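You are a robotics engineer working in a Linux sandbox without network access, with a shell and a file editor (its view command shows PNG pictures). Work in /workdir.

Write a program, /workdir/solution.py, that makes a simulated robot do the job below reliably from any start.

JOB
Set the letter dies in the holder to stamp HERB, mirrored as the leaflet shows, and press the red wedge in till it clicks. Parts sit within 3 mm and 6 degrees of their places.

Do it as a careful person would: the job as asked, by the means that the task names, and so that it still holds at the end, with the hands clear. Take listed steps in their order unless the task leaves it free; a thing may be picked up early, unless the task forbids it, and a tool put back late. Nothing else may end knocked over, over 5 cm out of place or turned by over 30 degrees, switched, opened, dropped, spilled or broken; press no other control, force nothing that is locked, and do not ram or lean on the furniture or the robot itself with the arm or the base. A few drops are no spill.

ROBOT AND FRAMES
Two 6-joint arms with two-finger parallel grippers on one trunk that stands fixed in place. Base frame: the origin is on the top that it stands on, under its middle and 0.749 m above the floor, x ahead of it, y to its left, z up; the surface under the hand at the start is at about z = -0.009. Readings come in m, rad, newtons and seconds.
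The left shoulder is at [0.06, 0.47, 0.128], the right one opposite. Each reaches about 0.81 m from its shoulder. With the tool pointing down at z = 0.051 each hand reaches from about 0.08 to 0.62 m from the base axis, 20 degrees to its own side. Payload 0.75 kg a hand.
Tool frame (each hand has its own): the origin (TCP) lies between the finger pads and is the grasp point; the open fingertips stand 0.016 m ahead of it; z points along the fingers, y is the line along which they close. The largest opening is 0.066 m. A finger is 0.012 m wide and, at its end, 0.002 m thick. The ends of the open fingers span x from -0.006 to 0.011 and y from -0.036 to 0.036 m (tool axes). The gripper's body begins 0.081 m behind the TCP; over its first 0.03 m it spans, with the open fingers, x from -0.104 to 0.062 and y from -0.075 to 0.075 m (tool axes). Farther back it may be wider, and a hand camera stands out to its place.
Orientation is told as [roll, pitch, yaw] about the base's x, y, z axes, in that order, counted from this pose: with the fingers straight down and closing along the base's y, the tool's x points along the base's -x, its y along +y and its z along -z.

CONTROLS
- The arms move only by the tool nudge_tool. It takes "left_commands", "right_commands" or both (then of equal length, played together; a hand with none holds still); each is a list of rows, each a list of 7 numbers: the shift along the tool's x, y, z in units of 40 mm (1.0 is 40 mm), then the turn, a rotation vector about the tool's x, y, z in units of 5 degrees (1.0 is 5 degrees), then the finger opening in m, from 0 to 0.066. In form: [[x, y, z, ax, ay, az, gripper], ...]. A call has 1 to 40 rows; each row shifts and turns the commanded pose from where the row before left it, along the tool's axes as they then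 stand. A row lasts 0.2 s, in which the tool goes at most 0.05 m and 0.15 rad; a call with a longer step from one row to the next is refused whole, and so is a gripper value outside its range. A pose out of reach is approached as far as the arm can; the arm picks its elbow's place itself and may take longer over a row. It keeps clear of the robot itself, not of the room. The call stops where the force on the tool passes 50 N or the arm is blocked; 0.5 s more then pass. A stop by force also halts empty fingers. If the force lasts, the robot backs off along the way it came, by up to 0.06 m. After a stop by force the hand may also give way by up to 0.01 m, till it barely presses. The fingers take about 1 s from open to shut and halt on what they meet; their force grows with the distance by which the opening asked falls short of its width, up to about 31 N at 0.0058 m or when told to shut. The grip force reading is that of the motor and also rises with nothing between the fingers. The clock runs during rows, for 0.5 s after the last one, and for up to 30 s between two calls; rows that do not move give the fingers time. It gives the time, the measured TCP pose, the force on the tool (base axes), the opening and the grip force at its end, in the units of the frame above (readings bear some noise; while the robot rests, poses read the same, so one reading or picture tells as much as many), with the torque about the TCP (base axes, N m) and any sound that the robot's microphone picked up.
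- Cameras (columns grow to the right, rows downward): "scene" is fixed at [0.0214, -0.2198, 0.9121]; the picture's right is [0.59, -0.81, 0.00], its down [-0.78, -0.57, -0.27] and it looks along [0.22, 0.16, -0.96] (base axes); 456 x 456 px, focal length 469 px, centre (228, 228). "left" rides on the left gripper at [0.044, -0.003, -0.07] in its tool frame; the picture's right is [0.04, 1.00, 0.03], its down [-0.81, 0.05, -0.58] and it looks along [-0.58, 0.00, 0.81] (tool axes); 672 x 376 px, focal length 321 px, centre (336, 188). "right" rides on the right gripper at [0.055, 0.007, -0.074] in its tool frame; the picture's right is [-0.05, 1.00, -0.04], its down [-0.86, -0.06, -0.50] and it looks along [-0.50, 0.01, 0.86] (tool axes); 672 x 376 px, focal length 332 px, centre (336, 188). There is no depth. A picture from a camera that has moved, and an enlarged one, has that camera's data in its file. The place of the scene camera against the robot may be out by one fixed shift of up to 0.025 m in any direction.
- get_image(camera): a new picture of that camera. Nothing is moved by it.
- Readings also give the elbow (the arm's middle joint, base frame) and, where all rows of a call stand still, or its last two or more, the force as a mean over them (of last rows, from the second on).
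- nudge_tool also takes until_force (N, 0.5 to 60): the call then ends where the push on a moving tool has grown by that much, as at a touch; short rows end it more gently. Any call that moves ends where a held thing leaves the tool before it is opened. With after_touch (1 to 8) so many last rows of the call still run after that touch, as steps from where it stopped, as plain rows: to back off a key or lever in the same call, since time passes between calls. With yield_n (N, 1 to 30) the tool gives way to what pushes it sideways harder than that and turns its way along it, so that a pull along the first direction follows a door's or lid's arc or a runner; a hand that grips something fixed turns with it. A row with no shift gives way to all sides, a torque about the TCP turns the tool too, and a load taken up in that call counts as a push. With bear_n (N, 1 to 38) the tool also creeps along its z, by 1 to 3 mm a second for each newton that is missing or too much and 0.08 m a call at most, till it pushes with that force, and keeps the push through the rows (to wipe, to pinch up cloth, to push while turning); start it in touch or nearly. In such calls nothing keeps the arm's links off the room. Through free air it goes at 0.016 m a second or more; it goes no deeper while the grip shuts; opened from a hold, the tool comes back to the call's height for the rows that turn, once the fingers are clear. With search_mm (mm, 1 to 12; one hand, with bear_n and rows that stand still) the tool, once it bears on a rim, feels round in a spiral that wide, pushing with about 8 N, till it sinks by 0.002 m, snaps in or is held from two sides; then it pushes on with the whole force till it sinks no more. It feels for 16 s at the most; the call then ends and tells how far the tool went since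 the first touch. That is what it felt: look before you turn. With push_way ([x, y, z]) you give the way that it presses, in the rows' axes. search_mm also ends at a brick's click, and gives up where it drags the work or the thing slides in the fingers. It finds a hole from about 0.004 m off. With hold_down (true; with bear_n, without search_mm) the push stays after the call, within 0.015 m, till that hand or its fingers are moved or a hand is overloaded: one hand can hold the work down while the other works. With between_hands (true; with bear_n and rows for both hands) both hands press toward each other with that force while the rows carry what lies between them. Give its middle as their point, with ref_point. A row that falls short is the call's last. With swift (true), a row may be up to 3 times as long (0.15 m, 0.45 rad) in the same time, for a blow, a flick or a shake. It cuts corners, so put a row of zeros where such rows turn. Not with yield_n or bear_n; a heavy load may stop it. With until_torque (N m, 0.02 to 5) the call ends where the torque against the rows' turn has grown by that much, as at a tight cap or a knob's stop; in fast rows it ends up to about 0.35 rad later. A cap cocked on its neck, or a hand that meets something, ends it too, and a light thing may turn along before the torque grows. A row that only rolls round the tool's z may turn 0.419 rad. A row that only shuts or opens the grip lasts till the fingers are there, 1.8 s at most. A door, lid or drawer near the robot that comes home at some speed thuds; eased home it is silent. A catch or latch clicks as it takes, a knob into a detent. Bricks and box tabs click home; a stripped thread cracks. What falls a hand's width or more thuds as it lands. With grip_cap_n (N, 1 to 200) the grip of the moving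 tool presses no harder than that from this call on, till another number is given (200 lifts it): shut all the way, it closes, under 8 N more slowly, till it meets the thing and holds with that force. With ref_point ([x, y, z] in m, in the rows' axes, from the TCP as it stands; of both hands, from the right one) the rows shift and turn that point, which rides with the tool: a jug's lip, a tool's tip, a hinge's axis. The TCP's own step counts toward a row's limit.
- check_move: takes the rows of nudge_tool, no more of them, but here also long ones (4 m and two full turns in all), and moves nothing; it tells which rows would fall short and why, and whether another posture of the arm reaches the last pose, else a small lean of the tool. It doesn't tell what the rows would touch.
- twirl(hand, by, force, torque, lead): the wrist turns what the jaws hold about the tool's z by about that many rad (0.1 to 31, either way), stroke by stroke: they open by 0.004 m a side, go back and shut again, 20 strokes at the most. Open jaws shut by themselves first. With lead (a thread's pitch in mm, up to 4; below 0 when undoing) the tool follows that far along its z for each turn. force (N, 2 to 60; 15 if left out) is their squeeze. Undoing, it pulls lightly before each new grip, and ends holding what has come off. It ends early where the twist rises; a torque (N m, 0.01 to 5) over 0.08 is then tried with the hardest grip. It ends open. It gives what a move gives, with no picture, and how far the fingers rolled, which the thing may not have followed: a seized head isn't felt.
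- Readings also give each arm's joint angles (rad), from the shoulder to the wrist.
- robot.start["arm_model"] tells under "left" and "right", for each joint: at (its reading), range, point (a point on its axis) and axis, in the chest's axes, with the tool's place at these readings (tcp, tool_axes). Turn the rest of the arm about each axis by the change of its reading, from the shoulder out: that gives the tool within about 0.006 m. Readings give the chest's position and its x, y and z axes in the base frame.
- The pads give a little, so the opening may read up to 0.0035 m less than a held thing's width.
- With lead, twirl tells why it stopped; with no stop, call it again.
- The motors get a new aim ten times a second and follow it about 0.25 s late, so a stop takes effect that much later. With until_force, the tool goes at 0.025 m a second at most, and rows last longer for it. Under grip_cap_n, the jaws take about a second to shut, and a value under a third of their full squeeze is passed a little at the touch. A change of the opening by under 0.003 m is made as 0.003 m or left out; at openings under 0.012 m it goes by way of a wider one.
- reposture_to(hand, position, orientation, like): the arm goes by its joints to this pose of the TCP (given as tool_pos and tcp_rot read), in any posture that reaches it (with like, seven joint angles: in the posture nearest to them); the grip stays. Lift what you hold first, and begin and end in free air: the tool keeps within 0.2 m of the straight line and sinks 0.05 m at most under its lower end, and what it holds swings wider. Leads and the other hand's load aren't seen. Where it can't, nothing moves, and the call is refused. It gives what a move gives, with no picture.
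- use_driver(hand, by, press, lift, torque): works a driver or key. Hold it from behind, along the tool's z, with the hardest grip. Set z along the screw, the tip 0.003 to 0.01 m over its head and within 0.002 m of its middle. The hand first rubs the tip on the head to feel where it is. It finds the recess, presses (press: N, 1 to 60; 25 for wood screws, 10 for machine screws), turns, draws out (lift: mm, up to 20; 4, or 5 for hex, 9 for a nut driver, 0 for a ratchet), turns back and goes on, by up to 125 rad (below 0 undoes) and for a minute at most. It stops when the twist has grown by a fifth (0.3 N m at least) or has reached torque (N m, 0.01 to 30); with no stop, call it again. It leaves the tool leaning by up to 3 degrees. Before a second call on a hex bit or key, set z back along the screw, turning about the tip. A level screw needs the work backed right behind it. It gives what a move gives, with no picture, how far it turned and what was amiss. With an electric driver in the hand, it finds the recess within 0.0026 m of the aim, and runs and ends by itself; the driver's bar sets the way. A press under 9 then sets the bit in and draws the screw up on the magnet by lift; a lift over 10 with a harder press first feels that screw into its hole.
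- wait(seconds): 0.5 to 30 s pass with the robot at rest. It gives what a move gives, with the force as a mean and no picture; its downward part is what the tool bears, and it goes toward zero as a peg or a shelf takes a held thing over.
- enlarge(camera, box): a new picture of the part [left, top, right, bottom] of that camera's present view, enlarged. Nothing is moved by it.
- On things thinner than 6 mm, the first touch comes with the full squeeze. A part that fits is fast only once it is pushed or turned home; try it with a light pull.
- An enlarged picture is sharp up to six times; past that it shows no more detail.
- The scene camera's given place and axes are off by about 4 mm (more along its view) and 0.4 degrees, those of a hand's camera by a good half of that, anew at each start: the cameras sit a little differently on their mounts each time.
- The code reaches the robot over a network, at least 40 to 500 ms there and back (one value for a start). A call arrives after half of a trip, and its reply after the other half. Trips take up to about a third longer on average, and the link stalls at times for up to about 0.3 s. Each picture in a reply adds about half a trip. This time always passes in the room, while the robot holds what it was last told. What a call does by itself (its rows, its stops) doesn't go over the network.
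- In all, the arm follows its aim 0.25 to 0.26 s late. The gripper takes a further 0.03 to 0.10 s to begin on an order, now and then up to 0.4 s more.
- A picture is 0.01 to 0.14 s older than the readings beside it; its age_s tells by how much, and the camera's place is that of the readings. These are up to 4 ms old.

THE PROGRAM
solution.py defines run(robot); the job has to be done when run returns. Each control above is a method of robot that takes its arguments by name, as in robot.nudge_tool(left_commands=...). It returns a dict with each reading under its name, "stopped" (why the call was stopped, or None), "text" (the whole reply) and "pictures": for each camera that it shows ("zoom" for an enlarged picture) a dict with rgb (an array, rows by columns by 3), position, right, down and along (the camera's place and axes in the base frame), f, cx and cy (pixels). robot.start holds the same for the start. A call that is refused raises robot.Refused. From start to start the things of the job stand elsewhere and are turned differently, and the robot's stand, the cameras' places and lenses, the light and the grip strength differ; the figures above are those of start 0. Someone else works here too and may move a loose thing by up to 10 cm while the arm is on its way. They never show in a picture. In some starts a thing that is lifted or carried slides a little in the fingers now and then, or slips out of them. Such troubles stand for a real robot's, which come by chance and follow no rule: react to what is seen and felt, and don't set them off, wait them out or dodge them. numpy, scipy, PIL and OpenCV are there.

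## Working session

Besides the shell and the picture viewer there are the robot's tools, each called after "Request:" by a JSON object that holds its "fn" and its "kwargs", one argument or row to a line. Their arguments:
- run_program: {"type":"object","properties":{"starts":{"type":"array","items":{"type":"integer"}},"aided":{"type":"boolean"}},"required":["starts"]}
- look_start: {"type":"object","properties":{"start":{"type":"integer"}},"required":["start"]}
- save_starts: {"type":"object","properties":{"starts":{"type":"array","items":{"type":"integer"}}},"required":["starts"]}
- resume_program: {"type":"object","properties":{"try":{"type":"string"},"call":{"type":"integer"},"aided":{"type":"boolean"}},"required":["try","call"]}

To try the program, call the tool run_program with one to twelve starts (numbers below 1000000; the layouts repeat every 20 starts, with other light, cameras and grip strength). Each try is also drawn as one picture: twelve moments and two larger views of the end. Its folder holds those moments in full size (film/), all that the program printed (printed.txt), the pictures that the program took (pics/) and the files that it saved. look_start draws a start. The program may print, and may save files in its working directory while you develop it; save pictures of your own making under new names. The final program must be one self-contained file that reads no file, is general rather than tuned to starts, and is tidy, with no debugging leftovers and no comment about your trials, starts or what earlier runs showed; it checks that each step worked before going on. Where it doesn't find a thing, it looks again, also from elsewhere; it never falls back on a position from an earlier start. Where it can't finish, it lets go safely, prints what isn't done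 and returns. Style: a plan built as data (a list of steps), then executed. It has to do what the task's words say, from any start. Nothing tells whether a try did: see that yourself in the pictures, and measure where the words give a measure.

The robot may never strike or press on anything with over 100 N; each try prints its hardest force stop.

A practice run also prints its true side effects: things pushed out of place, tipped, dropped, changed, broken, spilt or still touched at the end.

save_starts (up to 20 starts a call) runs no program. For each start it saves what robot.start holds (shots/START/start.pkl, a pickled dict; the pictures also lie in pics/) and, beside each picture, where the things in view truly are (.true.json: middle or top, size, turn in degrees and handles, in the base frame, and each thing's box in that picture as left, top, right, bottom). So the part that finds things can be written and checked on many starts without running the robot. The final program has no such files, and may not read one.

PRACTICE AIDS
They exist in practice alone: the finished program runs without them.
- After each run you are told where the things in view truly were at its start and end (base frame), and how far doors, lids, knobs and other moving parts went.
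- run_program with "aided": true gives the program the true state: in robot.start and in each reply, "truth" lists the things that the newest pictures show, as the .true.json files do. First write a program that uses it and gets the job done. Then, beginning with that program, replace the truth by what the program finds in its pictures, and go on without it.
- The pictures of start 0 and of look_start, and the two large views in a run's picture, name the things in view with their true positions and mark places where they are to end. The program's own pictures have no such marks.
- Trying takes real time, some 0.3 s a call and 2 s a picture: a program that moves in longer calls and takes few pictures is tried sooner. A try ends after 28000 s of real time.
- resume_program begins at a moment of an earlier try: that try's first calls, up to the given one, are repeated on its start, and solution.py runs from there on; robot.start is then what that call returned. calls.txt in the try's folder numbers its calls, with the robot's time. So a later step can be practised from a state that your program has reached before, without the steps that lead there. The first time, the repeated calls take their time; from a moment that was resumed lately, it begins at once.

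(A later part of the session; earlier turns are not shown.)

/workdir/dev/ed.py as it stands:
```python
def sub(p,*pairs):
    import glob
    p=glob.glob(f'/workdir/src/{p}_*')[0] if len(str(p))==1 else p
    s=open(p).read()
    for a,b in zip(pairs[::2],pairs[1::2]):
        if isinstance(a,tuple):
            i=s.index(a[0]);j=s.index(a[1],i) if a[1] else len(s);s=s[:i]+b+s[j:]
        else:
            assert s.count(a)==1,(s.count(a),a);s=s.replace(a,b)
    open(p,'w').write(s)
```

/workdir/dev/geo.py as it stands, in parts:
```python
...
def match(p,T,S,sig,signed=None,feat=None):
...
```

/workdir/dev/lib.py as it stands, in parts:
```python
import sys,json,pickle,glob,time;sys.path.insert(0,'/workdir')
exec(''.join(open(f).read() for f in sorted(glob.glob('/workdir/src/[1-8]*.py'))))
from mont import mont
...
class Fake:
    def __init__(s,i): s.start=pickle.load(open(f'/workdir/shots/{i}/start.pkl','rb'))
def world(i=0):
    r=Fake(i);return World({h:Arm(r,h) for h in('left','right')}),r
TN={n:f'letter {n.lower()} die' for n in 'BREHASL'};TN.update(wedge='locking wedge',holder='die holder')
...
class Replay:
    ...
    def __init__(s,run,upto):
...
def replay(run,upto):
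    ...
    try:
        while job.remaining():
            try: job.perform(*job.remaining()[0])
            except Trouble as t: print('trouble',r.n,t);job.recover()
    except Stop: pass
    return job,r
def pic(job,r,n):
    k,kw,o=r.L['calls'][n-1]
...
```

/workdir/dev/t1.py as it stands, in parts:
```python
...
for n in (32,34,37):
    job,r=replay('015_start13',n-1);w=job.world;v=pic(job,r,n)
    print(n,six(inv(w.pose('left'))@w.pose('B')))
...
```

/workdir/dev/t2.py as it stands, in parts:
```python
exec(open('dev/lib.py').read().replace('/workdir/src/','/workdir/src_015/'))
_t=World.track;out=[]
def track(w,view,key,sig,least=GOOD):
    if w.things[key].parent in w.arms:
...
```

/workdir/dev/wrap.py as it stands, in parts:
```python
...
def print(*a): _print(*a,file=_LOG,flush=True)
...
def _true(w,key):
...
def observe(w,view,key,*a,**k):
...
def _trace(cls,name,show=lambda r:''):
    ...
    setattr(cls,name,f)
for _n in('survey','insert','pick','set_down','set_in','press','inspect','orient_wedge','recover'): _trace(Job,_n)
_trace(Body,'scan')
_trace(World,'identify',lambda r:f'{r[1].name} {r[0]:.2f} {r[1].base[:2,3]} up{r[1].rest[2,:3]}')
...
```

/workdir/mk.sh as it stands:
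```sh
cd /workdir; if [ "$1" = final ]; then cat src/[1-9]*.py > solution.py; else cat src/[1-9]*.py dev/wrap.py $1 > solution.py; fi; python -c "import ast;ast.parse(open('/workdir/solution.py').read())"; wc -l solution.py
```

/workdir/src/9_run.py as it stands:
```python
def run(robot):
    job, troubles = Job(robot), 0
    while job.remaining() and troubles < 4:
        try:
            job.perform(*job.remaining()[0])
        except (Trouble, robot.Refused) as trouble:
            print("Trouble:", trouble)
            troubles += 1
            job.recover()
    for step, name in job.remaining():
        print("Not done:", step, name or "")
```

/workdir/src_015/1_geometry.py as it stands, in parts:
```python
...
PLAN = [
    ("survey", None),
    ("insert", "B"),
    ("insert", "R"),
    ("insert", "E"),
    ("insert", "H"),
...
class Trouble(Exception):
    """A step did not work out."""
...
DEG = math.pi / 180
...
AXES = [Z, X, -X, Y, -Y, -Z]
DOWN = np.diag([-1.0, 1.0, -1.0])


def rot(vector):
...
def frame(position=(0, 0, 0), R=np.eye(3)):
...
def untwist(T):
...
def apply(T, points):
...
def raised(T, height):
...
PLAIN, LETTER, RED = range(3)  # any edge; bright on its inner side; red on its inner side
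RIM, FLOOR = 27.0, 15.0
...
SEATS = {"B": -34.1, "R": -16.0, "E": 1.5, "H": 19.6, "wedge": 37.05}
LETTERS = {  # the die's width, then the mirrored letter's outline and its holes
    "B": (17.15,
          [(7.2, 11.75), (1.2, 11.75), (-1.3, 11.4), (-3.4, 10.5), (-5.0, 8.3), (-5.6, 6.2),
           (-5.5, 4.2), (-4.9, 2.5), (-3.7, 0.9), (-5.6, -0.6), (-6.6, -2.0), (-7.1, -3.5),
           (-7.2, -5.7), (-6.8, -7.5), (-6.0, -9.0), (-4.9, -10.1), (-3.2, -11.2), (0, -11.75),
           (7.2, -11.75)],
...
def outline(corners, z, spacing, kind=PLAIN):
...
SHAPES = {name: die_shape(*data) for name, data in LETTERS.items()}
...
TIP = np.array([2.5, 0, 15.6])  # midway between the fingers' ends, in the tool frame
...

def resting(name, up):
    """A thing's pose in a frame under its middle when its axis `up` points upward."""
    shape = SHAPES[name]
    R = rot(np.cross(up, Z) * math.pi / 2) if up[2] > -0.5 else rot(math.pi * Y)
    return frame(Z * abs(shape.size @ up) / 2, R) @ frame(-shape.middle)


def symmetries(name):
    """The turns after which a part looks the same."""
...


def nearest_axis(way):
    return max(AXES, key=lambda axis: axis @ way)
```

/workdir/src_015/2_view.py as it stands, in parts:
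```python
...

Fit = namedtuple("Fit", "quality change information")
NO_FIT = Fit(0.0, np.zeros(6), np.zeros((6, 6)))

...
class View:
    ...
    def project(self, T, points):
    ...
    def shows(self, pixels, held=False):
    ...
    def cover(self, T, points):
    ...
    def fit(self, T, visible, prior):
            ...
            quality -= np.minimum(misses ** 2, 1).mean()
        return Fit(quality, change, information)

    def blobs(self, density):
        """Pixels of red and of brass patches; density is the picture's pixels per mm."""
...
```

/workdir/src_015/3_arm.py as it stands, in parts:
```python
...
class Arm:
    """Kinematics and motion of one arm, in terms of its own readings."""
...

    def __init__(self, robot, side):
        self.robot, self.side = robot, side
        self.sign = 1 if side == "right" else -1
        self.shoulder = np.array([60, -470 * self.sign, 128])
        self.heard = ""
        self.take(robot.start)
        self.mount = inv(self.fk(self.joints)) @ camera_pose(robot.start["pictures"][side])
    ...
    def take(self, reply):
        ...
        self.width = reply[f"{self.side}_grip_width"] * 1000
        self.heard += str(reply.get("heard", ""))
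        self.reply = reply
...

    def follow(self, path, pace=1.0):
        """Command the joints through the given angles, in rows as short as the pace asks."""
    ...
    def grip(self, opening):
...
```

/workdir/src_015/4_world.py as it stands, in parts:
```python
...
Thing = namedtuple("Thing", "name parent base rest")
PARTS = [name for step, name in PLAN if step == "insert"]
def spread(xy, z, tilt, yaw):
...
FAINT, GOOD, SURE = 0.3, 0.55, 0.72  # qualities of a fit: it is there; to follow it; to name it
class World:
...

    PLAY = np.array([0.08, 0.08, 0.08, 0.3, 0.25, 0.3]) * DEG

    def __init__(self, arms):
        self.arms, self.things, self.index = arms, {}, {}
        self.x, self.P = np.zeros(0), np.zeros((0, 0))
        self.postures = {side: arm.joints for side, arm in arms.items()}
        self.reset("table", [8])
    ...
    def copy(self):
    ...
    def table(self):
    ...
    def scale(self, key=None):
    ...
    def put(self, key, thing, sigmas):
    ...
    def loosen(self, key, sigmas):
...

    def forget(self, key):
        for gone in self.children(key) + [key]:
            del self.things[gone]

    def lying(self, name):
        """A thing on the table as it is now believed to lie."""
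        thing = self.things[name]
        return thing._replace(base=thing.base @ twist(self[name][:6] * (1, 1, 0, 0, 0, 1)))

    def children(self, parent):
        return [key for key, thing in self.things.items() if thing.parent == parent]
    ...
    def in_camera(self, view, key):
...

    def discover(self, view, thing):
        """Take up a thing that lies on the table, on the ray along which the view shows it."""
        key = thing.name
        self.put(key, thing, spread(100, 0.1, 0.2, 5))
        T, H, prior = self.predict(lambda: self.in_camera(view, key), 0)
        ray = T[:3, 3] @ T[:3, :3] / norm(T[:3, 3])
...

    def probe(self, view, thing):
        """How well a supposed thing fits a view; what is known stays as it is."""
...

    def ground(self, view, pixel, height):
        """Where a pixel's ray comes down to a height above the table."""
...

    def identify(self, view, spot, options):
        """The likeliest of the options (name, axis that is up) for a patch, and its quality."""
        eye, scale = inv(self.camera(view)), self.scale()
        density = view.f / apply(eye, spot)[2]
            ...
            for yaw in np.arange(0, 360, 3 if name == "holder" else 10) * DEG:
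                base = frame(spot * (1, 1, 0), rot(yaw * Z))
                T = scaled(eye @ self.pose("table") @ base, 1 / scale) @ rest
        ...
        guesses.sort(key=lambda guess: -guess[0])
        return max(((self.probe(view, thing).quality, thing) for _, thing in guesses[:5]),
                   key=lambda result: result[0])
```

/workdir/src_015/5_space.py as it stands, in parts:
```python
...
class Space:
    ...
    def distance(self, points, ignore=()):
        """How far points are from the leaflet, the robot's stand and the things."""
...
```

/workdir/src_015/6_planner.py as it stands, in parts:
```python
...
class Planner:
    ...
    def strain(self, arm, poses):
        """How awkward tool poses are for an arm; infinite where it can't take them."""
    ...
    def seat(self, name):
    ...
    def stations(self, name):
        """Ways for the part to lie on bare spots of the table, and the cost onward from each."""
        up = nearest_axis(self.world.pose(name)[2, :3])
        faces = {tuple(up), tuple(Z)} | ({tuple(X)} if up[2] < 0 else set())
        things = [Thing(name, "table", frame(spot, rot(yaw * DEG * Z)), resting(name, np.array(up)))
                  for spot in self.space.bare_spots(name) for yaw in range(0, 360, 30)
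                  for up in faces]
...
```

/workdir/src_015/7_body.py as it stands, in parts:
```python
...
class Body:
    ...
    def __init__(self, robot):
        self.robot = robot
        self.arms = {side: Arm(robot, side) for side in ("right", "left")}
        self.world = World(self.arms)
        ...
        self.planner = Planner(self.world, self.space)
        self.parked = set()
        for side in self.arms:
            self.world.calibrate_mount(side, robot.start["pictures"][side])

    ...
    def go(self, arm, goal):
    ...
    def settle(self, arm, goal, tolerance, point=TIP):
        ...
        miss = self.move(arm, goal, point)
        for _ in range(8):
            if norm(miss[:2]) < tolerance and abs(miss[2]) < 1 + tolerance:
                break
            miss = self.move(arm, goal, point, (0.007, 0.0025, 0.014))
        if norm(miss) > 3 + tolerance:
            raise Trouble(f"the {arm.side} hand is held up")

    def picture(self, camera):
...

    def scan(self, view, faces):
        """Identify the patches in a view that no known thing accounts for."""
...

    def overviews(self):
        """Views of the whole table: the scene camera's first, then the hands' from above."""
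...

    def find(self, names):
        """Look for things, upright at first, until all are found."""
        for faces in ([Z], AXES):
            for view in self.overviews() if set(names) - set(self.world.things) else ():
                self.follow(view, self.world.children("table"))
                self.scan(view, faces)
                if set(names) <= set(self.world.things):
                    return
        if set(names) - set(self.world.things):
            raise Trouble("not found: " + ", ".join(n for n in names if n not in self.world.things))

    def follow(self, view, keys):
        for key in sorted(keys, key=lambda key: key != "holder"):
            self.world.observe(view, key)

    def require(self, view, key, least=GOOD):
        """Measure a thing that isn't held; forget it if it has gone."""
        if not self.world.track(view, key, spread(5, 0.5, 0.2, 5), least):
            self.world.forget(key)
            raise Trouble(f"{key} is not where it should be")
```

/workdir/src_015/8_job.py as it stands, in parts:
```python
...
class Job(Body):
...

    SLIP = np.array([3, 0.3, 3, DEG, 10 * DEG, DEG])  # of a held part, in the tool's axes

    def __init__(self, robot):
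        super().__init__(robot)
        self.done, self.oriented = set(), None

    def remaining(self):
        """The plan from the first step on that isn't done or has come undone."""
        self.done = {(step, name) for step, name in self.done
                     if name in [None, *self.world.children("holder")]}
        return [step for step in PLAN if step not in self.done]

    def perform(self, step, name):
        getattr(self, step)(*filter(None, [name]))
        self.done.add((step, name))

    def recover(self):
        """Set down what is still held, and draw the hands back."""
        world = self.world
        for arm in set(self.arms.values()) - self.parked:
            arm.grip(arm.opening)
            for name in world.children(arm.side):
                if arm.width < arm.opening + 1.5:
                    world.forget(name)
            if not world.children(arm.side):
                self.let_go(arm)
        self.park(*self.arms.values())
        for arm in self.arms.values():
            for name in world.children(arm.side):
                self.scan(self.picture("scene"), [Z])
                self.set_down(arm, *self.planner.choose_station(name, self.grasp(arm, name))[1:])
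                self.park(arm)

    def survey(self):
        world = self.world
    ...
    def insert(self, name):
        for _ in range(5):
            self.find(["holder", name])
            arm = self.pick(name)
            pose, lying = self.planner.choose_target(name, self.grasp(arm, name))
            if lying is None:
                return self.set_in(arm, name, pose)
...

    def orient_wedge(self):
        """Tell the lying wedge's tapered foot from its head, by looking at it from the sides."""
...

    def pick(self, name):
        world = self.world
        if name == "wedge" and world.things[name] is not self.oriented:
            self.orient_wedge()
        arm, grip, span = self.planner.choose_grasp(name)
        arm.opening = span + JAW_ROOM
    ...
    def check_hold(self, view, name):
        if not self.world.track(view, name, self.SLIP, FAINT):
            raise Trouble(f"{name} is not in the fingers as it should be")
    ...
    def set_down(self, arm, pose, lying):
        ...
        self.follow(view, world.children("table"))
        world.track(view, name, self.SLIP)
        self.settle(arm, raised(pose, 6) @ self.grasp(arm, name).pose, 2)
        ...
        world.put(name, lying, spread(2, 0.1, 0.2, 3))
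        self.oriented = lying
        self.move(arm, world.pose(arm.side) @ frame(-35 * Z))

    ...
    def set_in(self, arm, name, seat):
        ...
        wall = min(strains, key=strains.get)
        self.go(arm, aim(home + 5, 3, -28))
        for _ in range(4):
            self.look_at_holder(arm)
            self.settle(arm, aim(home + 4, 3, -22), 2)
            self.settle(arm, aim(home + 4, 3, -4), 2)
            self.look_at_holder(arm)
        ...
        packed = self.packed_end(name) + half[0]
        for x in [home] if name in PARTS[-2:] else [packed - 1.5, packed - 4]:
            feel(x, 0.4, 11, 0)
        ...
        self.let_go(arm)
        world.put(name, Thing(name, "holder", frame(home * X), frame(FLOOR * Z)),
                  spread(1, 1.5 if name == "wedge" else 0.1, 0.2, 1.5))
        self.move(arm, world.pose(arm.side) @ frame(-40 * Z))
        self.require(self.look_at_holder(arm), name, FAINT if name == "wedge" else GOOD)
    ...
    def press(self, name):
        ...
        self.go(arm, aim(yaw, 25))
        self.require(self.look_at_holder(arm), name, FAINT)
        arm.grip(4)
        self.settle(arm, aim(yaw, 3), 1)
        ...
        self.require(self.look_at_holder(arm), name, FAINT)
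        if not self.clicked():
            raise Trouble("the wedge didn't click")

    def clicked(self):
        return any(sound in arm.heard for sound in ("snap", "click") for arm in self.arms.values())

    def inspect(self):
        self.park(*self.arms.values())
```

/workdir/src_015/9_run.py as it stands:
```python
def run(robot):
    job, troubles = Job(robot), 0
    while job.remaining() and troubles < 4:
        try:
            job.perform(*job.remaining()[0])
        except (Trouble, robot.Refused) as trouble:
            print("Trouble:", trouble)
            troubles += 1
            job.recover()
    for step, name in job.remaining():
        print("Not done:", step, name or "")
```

```bash
cd /workdir && cat > /tmp/e.py <<'EOF'
exec(open('/workdir/dev/ed.py').read())
sub(1,'''DOWN = np.diag([-1.0, 1.0, -1.0])
''','''SLANTS = AXES + [np.array([math.cos(2.4 * i) * math.cos(a), math.sin(2.4 * i) * math.cos(a),
                           math.sin(a)]) for i, a in enumerate(np.arcsin(np.arange(-24.5, 25) / 25))]
DOWN = np.diag([-1.0, 1.0, -1.0])
''',
('def resting','def symmetries'),'''def resting(name, up):
    """A thing's pose in a frame under its middle when its direction `up` points upward."""
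    shape, axis = SHAPES[name], np.cross(up, Z) + 1e-12 * Y
    R = rot(axis / norm(axis) * math.acos(up[2]))
    return frame(Z * (shape.size @ abs(up)) / 2, R) @ frame(-shape.middle)


''',
'def nearest_axis','''def look_alikes(name):
    """The turns about its middle that change a part's looks, but hardly its outline."""
    middle = SHAPES[name].middle
    return [frame(middle, rot(quarters * math.pi / 2 * X) @ rot(half * math.pi * Z)) @ frame(-middle)
            for quarters in range(0, 4, 2 if name == "wedge" else 1)
            for half in range(2 // len(symmetries(name)))]


def nearest_axis''')
sub(2,'"quality change information")\nNO_FIT = Fit(0.0, np.zeros(6), np.zeros((6, 6)))','"quality change information surprise")\nNO_FIT = Fit(0.0, np.zeros(6), np.zeros((6, 6)), 0.0)',
'return Fit(quality, change, information)','return Fit(quality, change, information, change @ stiffness @ change)')
sub(4,'''    PLAY = np.array([0.08, 0.08, 0.08, 0.3, 0.25, 0.3]) * DEG
''','''    PLAY = np.array([0.08, 0.08, 0.08, 0.3, 0.25, 0.3]) * DEG
    SLIP = np.array([1.5, 0.3, 2.5, DEG / 2, 4 * DEG, DEG / 2])  # of a held part, in the tool's axes
''','''        self.x, self.P = np.zeros(0), np.zeros((0, 0))
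''','''        self.missing = set(SHAPES)
        self.x, self.P = np.zeros(0), np.zeros((0, 0))
''',
('    def forget','    def children'),'''    def forget(self, key):
        """Give a thing up as missing. What sits in it is found again along with it."""
        self.missing.add(key)
        if not self.children(key):
            del self.things[key]

''',
('    def track','    def discover'),'''    def trial(self, view, thing, sigmas):
        """The fit of a known thing, or of a variant of it; what is known stays as it is."""
        world = self.copy()
        world.things[thing.name] = thing
        world.loosen(thing.name, sigmas)
        return world.observe(view, thing.name)

    def track(self, view, key, sigmas, least=GOOD):
        """Observe a thing that may have been shifted by about the sigmas. Whether it is there."""
        still, shifted = (self.trial(view, self.things[key], s) for s in (sigmas / 20, sigmas))
        moved = shifted.quality > max(still.quality + 0.12, least)
        self.loosen(key, sigmas if moved else sigmas / 20)
        return self.observe(view, key, least).quality > least

    def watch(self, view, key):
        """Measure a held part anew if it has slid in the fingers. Whether it is seen there."""
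        still = self.trial(view, self.things[key], self.SLIP / 10)
        if still.quality < FAINT or still.surprise > 13:
            for sigmas in (self.SLIP, 2.5 * self.SLIP):
                if self.trial(view, self.things[key], sigmas).quality > max(still.quality - 0.1, FAINT):
                    self.loosen(key, sigmas)
                    return self.observe(view, key, FAINT).quality > FAINT
        return still.quality > 0

''',
'''        """Take up a thing that lies on the table, on the ray along which the view shows it."""
        key = thing.name
        self.put(key, thing, spread(100, 0.1, 0.2, 5))
''','''        """Take up a thing, flat on the table or propped up, where the view shows it."""
        key, propped = thing.name, thing.base[2, 3] > 0
        self.missing.discard(key)
        self.put(key, thing, spread(100, 12, 7, 7) if propped else spread(100, 0.1, 0.2, 5))
''',
('    def probe','    def ground'),'',
'''    def identify(self, view, spot, options):
        """The likeliest of the options (name, axis that is up) for a patch, and its quality."""
''','''    def identify(self, view, spot, options, lift=0):
        """The quality and the thing for the likeliest of the options (name, way that is up)."""
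''',
'base = frame(spot * (1, 1, 0), rot(yaw * Z))','base = frame((*spot[:2], lift), rot(yaw * Z))',
'self.probe(view, thing).quality','self.copy().discover(view, thing).quality')
sub(7,'''        self.parked = set()
''','''        self.parked = set()
        self.unsure = set()  # parts that may lie as one of their look-alikes
''',
'''        for _ in range(8):
            if norm(miss[:2]) < tolerance and abs(miss[2]) < 1 + tolerance:
                break
            miss = self.move(arm, goal, point, (0.007, 0.0025, 0.014))
        if norm(miss) > 3 + tolerance:
            raise Trouble(f"the {arm.side} hand is held up")
''','''        for tries in range(8):
            if norm(miss[:2]) < tolerance and abs(miss[2]) < 1 + tolerance:
                break
            last, miss = miss, self.move(arm, goal, point, (0.007, 0.0025, 0.014))
            if tries and norm(last + miss) / 2 > 3 + tolerance:
                raise Trouble(f"the {arm.side} hand is held up")
''',
('    def scan','    def overviews'),'''    def interpret(self, zoom, kind, spot, fallen):
        """The likeliest thing for a red or brass patch, after its quality."""
        world = self.world
        if kind == RED:
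            usual = [("holder", Z)] + [("wedge", up) for up in (X, Y, Z)]
        else:
            usual = [(name, Z) for name in LETTERS]
        fallen = [name for name in fallen if (name, Z) in [(name, Z) for name, _ in usual]]
        gap = self.space.distance(spot[None], self.unplaced())
        best = world.identify(zoom, spot, usual) if gap > 6 else (0, None)
        if fallen and gap < 30 and best[0] < SURE:
            return world.identify(zoom, spot, itertools.product(fallen, SLANTS), 12)
        if fallen and best[0] < FAINT:
            return world.identify(zoom, spot, itertools.product(fallen, AXES))
        return best

    def unplaced(self):
        return [key for key, thing in self.world.things.items()
                if {key, thing.parent} & self.world.missing]

    def scan(self, view, fallen=()):
        """Identify the patches that no known thing accounts for. Fallen parts may lie any way."""
        world, found, camera = self.world, [], self.world.camera(view)
        for key in set(world.things) - {"holder", *self.unplaced()}:
            view.cover(world.in_camera(view, key), SHAPES[key].samples[:, :3])
        centre = world.ground(view, view.centre, 0)
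        for kind, pixel in view.blobs(view.f / norm(centre - camera[:3, 3])):
            spot = world.ground(view, pixel, 20 if kind == LETTER else 14)
            gap = self.space.distance(spot[None], world.things if fallen else self.unplaced())
            wanted = world.missing & ({"holder", "wedge"} if kind == RED else set(LETTERS))
            if wanted and gap > 6 and 0 < spot[0] < 600 and abs(spot[1]) < 480:
                zoom = self.close_up(view, spot, 110 if "holder" in wanted else 60)
                around = spot + 15 * np.array(AXES)
                if zoom.shows(zoom.project(inv(camera), around)).all():
                    found.append((*self.interpret(zoom, kind, spot, fallen), zoom))
        for quality, thing, zoom in sorted(found, key=lambda result: -result[0]):
            if quality > SURE and thing.name in world.missing:
                lift = thing.base[2, 3]
                pixel = view.project(inv(camera), apply(thing.base, (world.table() + 14) * Z))
                spot = world.ground(view, pixel, 14 + lift)
                if lift or self.space.distance(spot[None], self.unplaced()) > 0:
                    world.discover(zoom, thing._replace(base=frame((*spot[:2], lift), thing.base[:3, :3])))
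                    if lift or thing.name == "wedge" or thing.rest[2, 2] < 0.9:
                        self.unsure.add(thing.name)

''',
('    def find','    def follow'),'''    def find(self, names):
        """Look for things until all are found, from the second round on also for fallen ones."""
        world = self.world
        for fallen in (set(world.index), set(PARTS)):
            for view in self.overviews() if world.missing & set(names) else ():
                self.follow(view, set(world.children("table")) - world.missing)
                self.scan(view, world.missing & set(PARTS) & fallen)
                if not world.missing & set(names):
                    return
        if world.missing & set(names):
            raise Trouble("not found: " + ", ".join(sorted(world.missing & set(names))))

    def examine(self, name):
        """Tell how a part lies from its look-alikes, by looking at it from several sides."""
        world, thing = self.world, self.world.things[name]
        rivals = [thing._replace(rest=thing.rest @ turn) for turn in look_alikes(name)]
        scores, leeway = np.zeros(len(rivals)), spread(2, 0.3, 0, 2)
        side = min(world.pose(name)[:3, :2].T, key=lambda axis: abs(axis[2]))
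        aslant = 20 if name == "wedge" else 45
        poses = [min((pose for arm in self.arms.values() for pose in self.vantages(
            arm, world.middle(name), 170, math.atan2(side[1], side[0])
            + np.array([turn - 15, turn, turn + 15]) * DEG, np.array([30, 40]) * DEG)),
            key=lambda pose: pose[0], default=None)
            for turn in (-aslant, aslant, 180 - aslant, 180 + aslant)]
        for _, arm, pose in sorted(filter(None, poses), key=lambda pose: pose[0]):
            view = self.view_from(arm, pose)
            self.follow(view, set(world.children("table")) - {name})
            zoom = self.close_up(view, world.middle(name), 32)
            scores += [world.trial(zoom, rival, leeway).quality for rival in rivals]
            world.things[name] = rivals[scores.argmax()]
            world.track(zoom, name, leeway)
            if scores.max() > max(np.sort(scores)[-2] + 0.25, GOOD):
                return self.unsure.discard(name)
        if scores.max() < 2 * GOOD:
            world.forget(name)
            raise Trouble(f"{name} is not where it should be")

''')
sub(8,'''    SLIP = np.array([3, 0.3, 3, DEG, 10 * DEG, DEG])  # of a held part, in the tool's axes

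''','',
'self.done, self.oriented = set(), None','self.done = set()',
'self.scan(self.picture("scene"), [Z])','self.scan(self.picture("scene"))',
'''            self.find(["holder", name])
''','''            self.find(["holder", name])
            if name in self.unsure:
                self.examine(name)
''',
('    def orient_wedge','    def pick'),'',
'''        if name == "wedge" and world.things[name] is not self.oriented:
            self.orient_wedge()
''','',
'self.world.track(view, name, self.SLIP, FAINT)','self.world.watch(view, name)',
'world.track(view, name, self.SLIP)','world.watch(view, name)',
'        self.oriented = lying\n','',
'for x in [home] if name in PARTS[-2:] else [packed - 1.5, packed - 4]:','for x in {"H": [home], "wedge": []}.get(name, [packed - 1.5, packed - 4]):',
'''                break
        self.look_at_holder(arm)
        if self.in_holder''','''                break
        proud = self.in_holder(name)[2, 3] - FLOOR * scale
        if proud > 4:
            self.move(arm, raised(world.pose(arm.side), -proud), free=False)
        self.look_at_holder(arm)
        if self.in_holder''')
sub('dev/wrap.py',"'orient_wedge',","",'_trace(Body,\'scan\')','_trace(Body,\'scan\');_trace(Body,\'examine\')')
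EOF
python /tmp/e.py; sh mk.sh
cat > dev/t5.py <<'EOF'
exec(open('dev/lib.py').read().replace('/workdir/src/','/workdir/src_015/'))
out=[]
for run,name in (('015_start10','B'),('015_start9','E'),('015_start13','H'),('016_start30','R')):
    t=open(f'runs/{run}/log.txt').read()
    print(run,[l for l in t.split('\n') if f'identify {name} 0.[6789]'[:13] in l and l.split()[3]>'0.5'])
EOF
python dev/t5.py
```

```text
1560 solution.py
015_start10 ['  = identify B 0.89 [304.2  30.1] up[0.0 0.0 1.0]', '  = identify B 0.81 [308.3  19.5] up[1.0 0.0 0.0]', '  = identify B 0.80 [307.7  19.8] up[1.0 0.0 0.0]', '  = identify B 0.81 [307.4  19.6] up[1.0 0.0 0.0]']
015_start9 ['  = identify E 0.94 [259.2 161.6] up[0.0 0.0 1.0]', '  = identify E 0.94 [260.6 122.5] up[-1.0  0.0  0.0]', '  = identify E 0.96 [261.5 122.3] up[1.0 0.0 0.0]', '  = identify E 0.94 [260.7 122.5] up[1.0 0.0 0.0]', '  = identify E 0.96 [262.0 122.3] up[1.0 0.0 0.0]', '  = identify E 0.95 [261.1 122.6] up[1.0 0.0 0.0]', '  = identify E 0.96 [262.1 122.4] up[-1.0  0.0  0.0]']
015_start13 ['  = identify H 0.93 [ 351.1 -167.6] up[0.0 0.0 1.0]', '  = identify H 0.81 [ 374.9 -159.4] up[1.0 0.0 0.0]', '  = identify H 0.81 [ 374.3 -159.4] up[1.0 0.0 0.0]']
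016_start30 ['  = identify R 0.93 [ 343.8 -152.7] up[0.0 0.0 1.0]', '  = identify R 0.91 [ 402.0 -113.2] up[0.0 1.0 0.0]', '  = identify R 0.53 [ 310.6 -248.5] up[1.0 0.0 0.0]', '  = identify R 0.92 [315.2  28.9] up[ 0.0 -1.0  0.0]', '  = identify R 0.61 [274.1 -62.0] up[-0.0  0.0 -1.0]', '  = identify R 0.52 [ 309.5 -249.1] up[1.0 0.0 0.0]', '  = identify R 0.92 [315.0  29.2] up[0.0 1.0 0.0]', '  = identify R 0.63 [273.4 -62.0] up[-0.0  0.0 -1.0]', '  = identify R 0.52 [ 309.2 -249.3] up[1.0 0.0 0.0]']
```

```bash
cd /workdir && python - <<'EOF'
import glob,re,numpy as np
A={}
for d in sorted(glob.glob('runs/01[456]_*')):
    ls=open(d+'/log.txt').read().split('\n');cur=None;rel=False
    for l in ls:
        if l.startswith('>> set_in'): cur=l.split("'")[1];rel=False
        if l.startswith('>> press'): cur='press';rel=True
        if l.startswith('>> insert'): cur=None
        if 'grip<let_go' in l: rel=True
        m=re.match(r'\s+(\d+) fit . (\w+) (\S+) .*rel',l)
        if m and cur and rel: A.setdefault((cur,m[2]),[]).append(float(m[3]))
for k,v in A.items(): print(k,len(v),np.sort(v)[:8],np.median(v))
EOF
```

```text
('B', 'B') 42 [0.71 0.72 0.72 0.73 0.73 0.74 0.78 0.78] 0.855
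('R', 'B') 20 [0.75 0.81 0.85 0.86 0.86 0.87 0.87 0.87] 0.885
('R', 'R') 40 [0.77 0.78 0.82 0.82 0.85 0.85 0.86 0.86] 0.88
('E', 'B') 16 [0.53 0.84 0.87 0.88 0.88 0.89 0.89 0.9 ] 0.9
('E', 'R') 19 [0.8  0.82 0.85 0.86 0.86 0.87 0.87 0.88] 0.9
('E', 'E') 38 [0.74 0.77 0.82 0.83 0.84 0.84 0.84 0.85] 0.88
('H', 'H') 36 [0.75 0.77 0.83 0.83 0.84 0.84 0.84 0.84] 0.87
('H', 'B') 12 [0.82 0.86 0.86 0.89 0.9  0.91 0.92 0.93] 0.915
('H', 'R') 14 [0.84 0.85 0.85 0.87 0.88 0.89 0.89 0.89] 0.89
('H', 'E') 18 [0.81 0.84 0.85 0.87 0.87 0.89 0.89 0.89] 0.9
('wedge', 'H') 18 [0.76 0.82 0.83 0.86 0.86 0.87 0.87 0.88] 0.88
('wedge', 'B') 9 [0.77 0.86 0.86 0.88 0.89 0.89 0.92 0.92] 0.89
('wedge', 'R') 11 [0.79 0.85 0.85 0.87 0.87 0.88 0.9  0.91] 0.88
('wedge', 'E') 14 [0.85 0.85 0.87 0.87 0.88 0.88 0.89 0.91] 0.9
('wedge', 'wedge') 36 [0.79 0.79 0.85 0.86 0.86 0.86 0.86 0.86] 0.89
('press', 'H') 36 [0.82 0.82 0.84 0.85 0.85 0.85 0.85 0.86] 0.91
('press', 'B') 32 [0.78 0.79 0.82 0.83 0.85 0.86 0.87 0.87] 0.92
('press', 'R') 32 [0.8  0.81 0.81 0.83 0.85 0.86 0.87 0.87] 0.91
('press', 'E') 35 [0.79 0.8  0.83 0.84 0.85 0.85 0.86 0.87] 0.91
('press', 'wedge') 72 [0.41 0.41 0.64 0.66 0.66 0.73 0.73 0.79] 0.88
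```

```bash
cd /workdir && cat > /tmp/e.py <<'EOF'
exec(open('/workdir/dev/ed.py').read())
sub(6,'''        up = nearest_axis(self.world.pose(name)[2, :3])
        faces = {tuple(up), tuple(Z)} | ({tuple(X)} if up[2] < 0 else set())
        things = [Thing(name, "table", frame(spot, rot(yaw * DEG * Z)), resting(name, np.array(up)))
''','''        now = self.world.pose(name)[2, :3]
        faces = [up for up in AXES if up is Z or up @ now > 0.98]
        if abs(now).max() <= 0.98 or now[2] < -0.98:
            faces = AXES
        things = [Thing(name, "table", frame(spot, rot(yaw * DEG * Z)), resting(name, up))
''')
sub(1,('def nearest_axis',None),'')
sub(8,('    def remaining','    def survey'),'''    def remaining(self):
        """The steps of the plan that aren't done, or have come undone."""
        seated = [None, *self.world.children("holder")]
        self.done = {(step, name) for step, name in self.done if name in seated}
        return [step for step in PLAN if step not in self.done]

    def perform(self, step, name):
        getattr(self, step)(*filter(None, [name]))
        self.done.add((step, name))

    def recover(self):
        """Set down what is still held, and draw the hands back."""
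        world = self.world
        for arm in self.arms.values():
            for name in world.children(arm.side):
                arm.grip(arm.opening)
                if arm.width < arm.opening + 2.5:
                    world.forget(name)
            if arm.opening < 66 and not world.children(arm.side):
                self.let_go(arm)
        self.park(*self.arms.values())
        for arm in self.arms.values():
            for name in world.children(arm.side):
                self.scan(self.picture("scene"))
                self.set_down(arm, *self.planner.choose_station(name, self.grasp(arm, name))[1:])
                self.park(arm)

''','''        world = self.world
        self.park(*self.arms.values())
        scene = self.picture("scene")
''','''        world, scene = self.world, self.picture("scene")
''',
'''        for _ in range(5):
''','''        for _ in range(6):
''',
'''                self.examine(name)
''','''                self.examine(name)
            if self.is_seated(name, 4, 8 * DEG):
                return self.note_seated(name)
''',
'''    def pick(self, name):
''','''    def is_seated(self, name, distance, angle):
        offsets = [untwist(inv(self.planner.seat(name) @ turn) @ self.world.pose(name))
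                   for turn in symmetries(name)]
        return any(norm(offset[:3]) < distance and norm(offset[3:]) < angle for offset in offsets)

    def note_seated(self, name):
        thing = Thing(name, "holder", frame(SEATS[name] * self.world.scale() * X), frame(FLOOR * Z))
        self.world.put(name, thing, spread(1, 1.5 if name == "wedge" else 0.1, 0.2, 1.5))

    def pick(self, name):
''',
'''        world.put(name, Thing(name, "holder", frame(home * X), frame(FLOOR * Z)),
                  spread(1, 1.5 if name == "wedge" else 0.1, 0.2, 1.5))
''','''        self.note_seated(name)
''',
'''        self.go(arm, aim(home + 5, 3, -28))
''','''        self.go(arm, aim(home + 5, 3, -28))
        self.sounds.clear()
''',
'''        self.require(self.look_at_holder(arm), name, FAINT)
        if not self.clicked():''','''        if not self.clicked():''',
('    def clicked',None),'''    def clicked(self):
        return any("snap" in sound or "click" in sound for sound in self.sounds)

    def inspect(self):
        """Look at the finished stamp, tell what is amiss, and draw the hands back."""
        poses = [pose for arm in self.arms.values() for pose in self.vantages(
            arm, self.world.middle("holder"), 190, np.arange(0, 360, 30) * DEG, [60 * DEG])]
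        view = self.view_from(*min(poses, key=lambda pose: pose[0] + (pose[1] in self.parked))[1:])
        self.world.track(view, "holder", spread(5, 0.5, 0.2, 5))
        for name in PARTS:
            seen = self.world.track(view, name, spread(1.5, 1.5, 0, 1), FAINT)
            if not (seen and self.is_seated(name, 3, 6 * DEG)):
                print(f"Not done: {name} is not seen in its place in the locked holder")
        self.park(*self.arms.values())


''')
sub(3,'def __init__(self, robot, side):\n        self.robot, self.side = robot, side','def __init__(self, robot, side, sounds):\n        self.robot, self.side, self.sounds = robot, side, sounds',
'        self.heard = ""\n','','self.heard += str(reply.get("heard", ""))','self.sounds.add(str(reply.get("heard")))')
sub(7,'''        self.arms = {side: Arm(robot, side) for''','''        self.sounds = set()
        self.arms = {side: Arm(robot, side, self.sounds) for''')
open('/workdir/src/9_run.py','w').write('''def run(robot):
    job = Job(robot)
    for attempts_left in reversed(range(14)):
        try:
            job.recover()
            while attempts_left and job.remaining():
                job.perform(*job.remaining()[0])
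            break
        except (Trouble, robot.Refused) as trouble:
            print("Trouble:", trouble)
    for step, name in job.remaining():
        print("Not done:", step, name or "")
''')
sub('dev/lib.py','''        while job.remaining():
            try: job.perform(*job.remaining()[0])
            except Trouble as t: print('trouble',r.n,t);job.recover()
''','''        while job.remaining():
            try:
                job.recover()
                while job.remaining(): job.perform(*job.remaining()[0])
            except Trouble as t: print('trouble',r.n,t)
''','Arm(r,h)','Arm(r,h,set())')
EOF
python /tmp/e.py
cat > dev/x_drop.py <<'EOF'

# forced drops
_D=dict(rng=None,left=None)
def _rng(s):
    if _D['rng'] is None:
        _D['rng']=np.random.default_rng(int(s.robot.start['pictures']['scene']['rgb'].sum())%100000);_D['left']=set(PARTS)
    return _D['rng']
_pk=Job.pick
def pick(s,name):
    arm=_pk(s,name);r=_rng(s);w=s.world
    if name in _D['left']:
        _D['left'].discard(name)
        T=w.pose(arm.side);a=r.uniform(0,6.28);axis=np.array([math.cos(a),math.sin(a),0])
        if r.random()<HOLDER_SHARE:
            tip=apply(w.pose('holder'),(r.uniform(-50,50),r.uniform(-25,25),r.uniform(72,85)));tilt=r.uniform(0,.5)
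        else:
            tip=apply(T,TIP)+r.uniform(5,40)*Z;tilt=r.uniform(.4,.8)
        for k in range(20):
            G=frame(tip,rot(axis*tilt)@T[:3,:3])@frame(-TIP)
            if s.planner.strain(arm,G[None])[0]<2.5 and G[2,2]<-.6: break
            a=r.uniform(0,6.28);axis=np.array([math.cos(a),math.sin(a),0])
        s.go(arm,G);o=arm.opening;arm.grip(o+30);arm.grip(o)
        print('FORCED DROP',name,_true(w,name))
        raise Trouble('forced drop')
    return arm
Job.pick=pick
HOLDER_SHARE=0.0
EOF
sh mk.sh dev/x_drop.py
```

```text
1603 solution.py
```

Request:
{"fn": "run_program", "kwargs": {
  "starts": [5,6,16,18],
  "aided": true
}}

```text
start 5: the program ran to its end; ended at 665 s after 246 calls; force stops 0; side effects: none; picture: runs/017_start5/film.png
truly, at the start (base frame, m): letter b die middle [0.323, 0.08, 0.011], turned 152.0 degrees; letter r die middle [0.303, -0.16, 0.011], turned -59.0 degrees; letter e die middle [0.246, -0.115, 0.011], turned 54.0 degrees; letter h die middle [0.115, -0.116, 0.011], turned -79.0 degrees; locking wedge middle [0.391, -0.155, 0.004], turned 115.0 degrees; die holder middle [0.24, 0.054, 0.011], turned -67.0 degrees; leaflet middle [0.569, -0.002, 0.12], turned -90.0 degrees; letter s die middle [0.276, 0.209, 0.011], turned 88.0 degrees; letter l die middle [0.32, -0.213, 0.011], turned -99.0 degrees; letter a die middle [0.204, 0.186, 0.011], turned -91.0 degrees; herb soap bar middle [0.399, 0.411, 0.015], turned -21.0 degrees
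truly, at the end (base frame, m): letter b die middle [0.321, 0.062, 0.006], turned -58.0 degrees; letter r die middle [0.303, -0.16, 0.011], turned -59.0 degrees; letter e die middle [0.246, -0.115, 0.011], turned 54.0 degrees; letter h die middle [0.115, -0.116, 0.011], turned -79.0 degrees; locking wedge middle [0.391, -0.155, 0.004], turned 115.0 degrees; herb soap bar middle [0.399, 0.411, 0.015], turned -21.0 degrees; letter l die middle [0.32, -0.213, 0.011], turned -99.0 degrees; letter s die middle [0.276, 0.209, 0.011], turned 88.0 degrees; letter a die middle [0.204, 0.186, 0.011], turned -91.0 degrees

start 6: the program ran to its end; ended at 546 s after 226 calls; force stops 0; side effects: none; picture: runs/017_start6/film.png
truly, at the start (base frame, m): letter b die middle [0.347, -0.069, 0.008], turned 47.0 degrees; letter r die middle [0.322, 0.015, 0.008], turned -137.0 degrees; letter e die middle [0.181, 0.118, 0.008], turned -175.0 degrees; letter h die middle [0.375, 0.067, 0.008], turned 141.0 degrees; locking wedge middle [0.306, -0.245, 0.0], turned 177.0 degrees; letter s die middle [0.318, 0.233, 0.006], turned 108.0 degrees; letter l die middle [0.228, -0.263, 0.007], turned -69.0 degrees; letter a die middle [0.19, 0.208, 0.006], turned -51.0 degrees; leaflet middle [0.533, 0.041, 0.133], turned -75.0 degrees; die holder middle [0.251, -0.013, 0.007], turned -79.0 degrees; herb soap bar middle [0.352, 0.314, 0.012], turned -40.0 degrees
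truly, at the end (base frame, m): letter b die middle [0.358, -0.081, 0.002], turned -125.0 degrees; letter r die middle [0.322, 0.015, 0.008], turned -137.0 degrees; letter e die middle [0.181, 0.118, 0.008], turned -175.0 degrees; letter h die middle [0.375, 0.067, 0.008], turned 141.0 degrees; locking wedge middle [0.306, -0.245, 0.0], turned 177.0 degrees; letter l die middle [0.228, -0.263, 0.007], turned -69.0 degrees; letter s die middle [0.318, 0.233, 0.006], turned 108.0 degrees; letter a die middle [0.19, 0.208, 0.006], turned -51.0 degrees

start 16: the program ran to its end; ended at 847 s after 364 calls; force stops 0; side effects: none; picture: runs/017_start16/film.png
truly, at the start (base frame, m): letter b die middle [0.448, -0.117, 0.01], turned -43.0 degrees; letter r die middle [0.142, -0.117, 0.01], turned 127.0 degrees; letter e die middle [0.263, -0.231, 0.01], turned -4.0 degrees; letter h die middle [0.344, -0.073, 0.01], turned -66.0 degrees; locking wedge middle [0.423, -0.257, 0.003], turned -170.0 degrees; die holder middle [0.272, -0.068, 0.009], turned -99.0 degrees; letter a die middle [0.295, 0.104, 0.01], turned -143.0 degrees; letter s die middle [0.404, 0.131, 0.011], turned 67.0 degrees; letter l die middle [0.229, -0.305, 0.01], turned -60.0 degrees; leaflet middle [0.585, -0.168, 0.132], turned -97.0 degrees; herb soap bar middle [0.531, 0.279, 0.014], turned -99.0 degrees
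truly, at the end (base frame, m): letter b die middle [0.277, -0.035, 0.025], turned -99.0 degrees; letter r die middle [0.165, -0.119, 0.005], turned -180.0 degrees; letter e die middle [0.263, -0.231, 0.01], turned -4.0 degrees; letter h die middle [0.344, -0.073, 0.01], turned -66.0 degrees; locking wedge middle [0.423, -0.257, 0.003], turned -170.0 degrees; letter l die middle [0.229, -0.305, 0.01], turned -60.0 degrees; letter s die middle [0.404, 0.131, 0.011], turned 67.0 degrees; letter a die middle [0.295, 0.104, 0.01], turned -143.0 degrees; leaflet middle [0.585, -0.168, 0.132], turned -97.0 degrees; die holder middle [0.272, -0.068, 0.009], turned -99.0 degrees

start 18: the program ran to its end; ended at 1355 s after 575 calls; force stops 0; side effects: none; picture: runs/017_start18/film.png
truly, at the start (base frame, m): letter b die middle [0.435, 0.074, 0.008], turned -83.0 degrees; letter r die middle [0.302, -0.127, 0.008], turned -108.0 degrees; letter e die middle [0.258, 0.194, 0.008], turned 55.0 degrees; letter h die middle [0.33, 0.183, 0.008], turned -111.0 degrees; locking wedge middle [0.417, -0.209, 0.001], turned 18.0 degrees; letter l die middle [0.352, -0.215, 0.009], turned -56.0 degrees; letter a die middle [0.273, 0.24, 0.009], turned -133.0 degrees; die holder middle [0.335, 0.053, 0.008], turned -92.0 degrees; letter s die middle [0.373, 0.316, 0.009], turned 81.0 degrees; leaflet middle [0.607, -0.036, 0.131], turned -84.0 degrees; herb soap bar middle [0.44, 0.436, 0.012], turned -134.0 degrees
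truly, at the end (base frame, m): letter b die middle [0.186, -0.093, 0.008], turned -32.0 degrees; letter r die middle [0.302, -0.127, 0.008], turned -108.0 degrees; letter e die middle [0.258, 0.194, 0.008], turned 55.0 degrees; letter h die middle [0.33, 0.183, 0.008], turned -111.0 degrees; locking wedge middle [0.417, -0.209, 0.001], turned 18.0 degrees; herb soap bar middle [0.44, 0.436, 0.012], turned -134.0 degrees; letter s die middle [0.373, 0.316, 0.009], turned 81.0 degrees; letter a die middle [0.273, 0.24, 0.009], turned -133.0 degrees; letter l die middle [0.352, -0.215, 0.009], turned -56.0 degrees
```

```bash
cd /workdir; python dev/sum.py 017 | uniq -c | cut -c1-150; awk '/FORCED/{f=1} f' runs/017_start5/log.txt | grep -v "fit . \(holder\|[ASLREH]\|wedge\) " | cut -c1-170 | head -50
```

```text
      1 017_start5 picks 13 feels  bears -1 [] ['cpu 70 scale 1.035']
      1      Trouble: forced drop
     12      Trouble: B is not where it should be
      1      Not done: insert B
      1      Not done: insert R
      1      Not done: insert E
      1      Not done: insert H
      1      Not done: insert wedge
      1      Not done: press wedge
      1      Not done: inspect 
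      1 017_start6 picks 13 feels  bears -1 [] ['cpu 62 scale 1.030']
      1      Trouble: forced drop
     12      Trouble: B is not where it should be
      1      Not done: insert B
      1      Not done: insert R
      1      Not done: insert E
      1      Not done: insert H
      1      Not done: insert wedge
      1      Not done: press wedge
      1      Not done: inspect 
      1 017_start16 picks 16 feels B6 bears -1 [] ['cpu 95 scale 0.972']
      1      Trouble: B is not where it should be
      2      Trouble: forced drop
     10      Trouble: R is not where it should be
      1      Not done: insert R
      1      Not done: insert E
      1      Not done: insert H
      1      Not done: insert wedge
      1      Not done: press wedge
      1      Not done: inspect 
      1 017_start18 picks 12 feels  bears -1 [] ['cpu 214 scale 1.006']
      1      Trouble: B is not where it should be
      1      Trouble: forced drop
     11      Trouble: B is not where it should be
      1      Not done: insert B
      1      Not done: insert R
      1      Not done: insert E
      1      Not done: insert H
      1      Not done: insert wedge
      1      Not done: press wedge
      1      Not done: inspect 
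FORCED DROP B  TRUE mid[ 59.7  77.7 -21.1] 9.0 90
!! TROUBLE in insert forced drop
Trouble: forced drop
>> recover []
39 l grip<recover 4 F [-1.0  1.5 -0.2] w21.8  ('B',) [  31.8   78.3   45.2  -36.7  -19.5 -136.5]  TRUE mid[ 59.7  77.7 -21.1] 9.0 90
40 l bear<let_go 3 F [-1.4  0.7 -1.8] w21.8   [316.3  83.7  73.7] 
41 l grip<let_go 4 F [-0.3  0.6 -1.4] w34.7   [316.3  83.7  73.6] 
42 l travel<park 40 F [ 1.5  0.1 -2.7] w34.7   [277.2 470.1 209.5] 
>> insert ['B']
>> scan []
  = identify E 0.13 [322.6  63.8] up[0.0 0.0 1.0]
  = identify B 0.88 [320.6  58.9] up[1.0 0.0 0.0]
   44 fit s B 0.88 [ 0.5  0.2  0.0  0.9  0.2 -0.0] 
>> examine ['B']
45 l travel<view_from 26 F [1.4 0.0 3.6] w65.9   [326.5 114.8  51.3] 
   47 fit l B 0.95 [-0.2  0.3 -0.1 -0.1 -0.4 -0.1] 
48 l travel<park 25 F [-1.5 -1.5 -3.9] w65.9   [275.6 470.3 208.0] 
49 r travel<view_from 25 F [2.0 2.5 3.0] w65.9   [298.1  17.6  56.0] 
   51 fit r B 0.27 [-0.2  0.3 -0.0  0.3  0.3  0.1] 
>> pick ['B']
  = choose_grasp right y[0.0 1.0 0.0] z[-0.7  0.0 -0.7]
52 r travel<pick 16 F [0.9 2.9 2.8] w42.1   [337.5  29.3  37.3] 
   54 fit r B 0.38 [-0.5 -0.1 -0.7  0.4 -0.1 -0.1] 
!! TROUBLE in pick B is not where it should be
!! TROUBLE in insert B is not where it should be
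Trouble: B is not where it should be
>> recover []
55 r bear<let_go 5 F [3.5 2.7 0.1] w42.1   [337.7  29.2  36.8] 
56 r grip<let_go 4 F [ 6.5  6.7 -0.8] w55.0   [338.4  29.5  36.3] 
57 r travel<park 31 F [ 1.9  1.2 -2.0] w55.0   [ 275.9 -469.6  205.7] 
>> insert ['B']
>> scan []
  = identify L 0.21 [324.5  64.2] up[0.0 0.0 1.0]
  = identify B 0.87 [321.6  59.4] up[-1.0  0.0  0.0]
   59 fit s B 0.87 [-0.7 -0.4  0.2 -0.7 -0.2 -0.0] 
>> examine ['B']
60 l travel<view_from 26 F [ 1.1 -1.5  2.6] w65.9   [327.6 116.1  51.3] 
   62 fit l B 0.95 [-0.0 -0.4 -0.2  0.1  0.4 -0.1] 
63 l travel<park 25 F [ 1.2 -0.4 -3.4] w65.9   [276.3 469.3 208.6] 
64 r travel<view_from 25 F [1.4 1.3 3.5] w65.9   [298.6  19.5  54.8] 
   66 fit r B 0.22 [-0.2  0.3  0.1  0.4  0.3  0.2] 
67 r travel<view_from 21 F [0.6 2.8 3.0] w65.9   [275.6  60.3  55.3] 
   69 fit r B 0.91 [ 0.3  0.6 -0.7  0.3  0.2  0.1] 
>> pick ['B']
  = choose_grasp right y[0.0 1.0 0.0] z[-0.7  0.0 -0.7]
70 r travel<pick 38 F [-2.2 -2.1  1.2] w42.1   [339.6  28.0  35.5] 
   72 fit r B 0.36 [-0.9  0.2 -0.4  0.0 -0.2 -0.1] 
!! TROUBLE in pick B is not where it should be
!! TROUBLE in insert B is not where it should be
Trouble: B is not where it should be
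```

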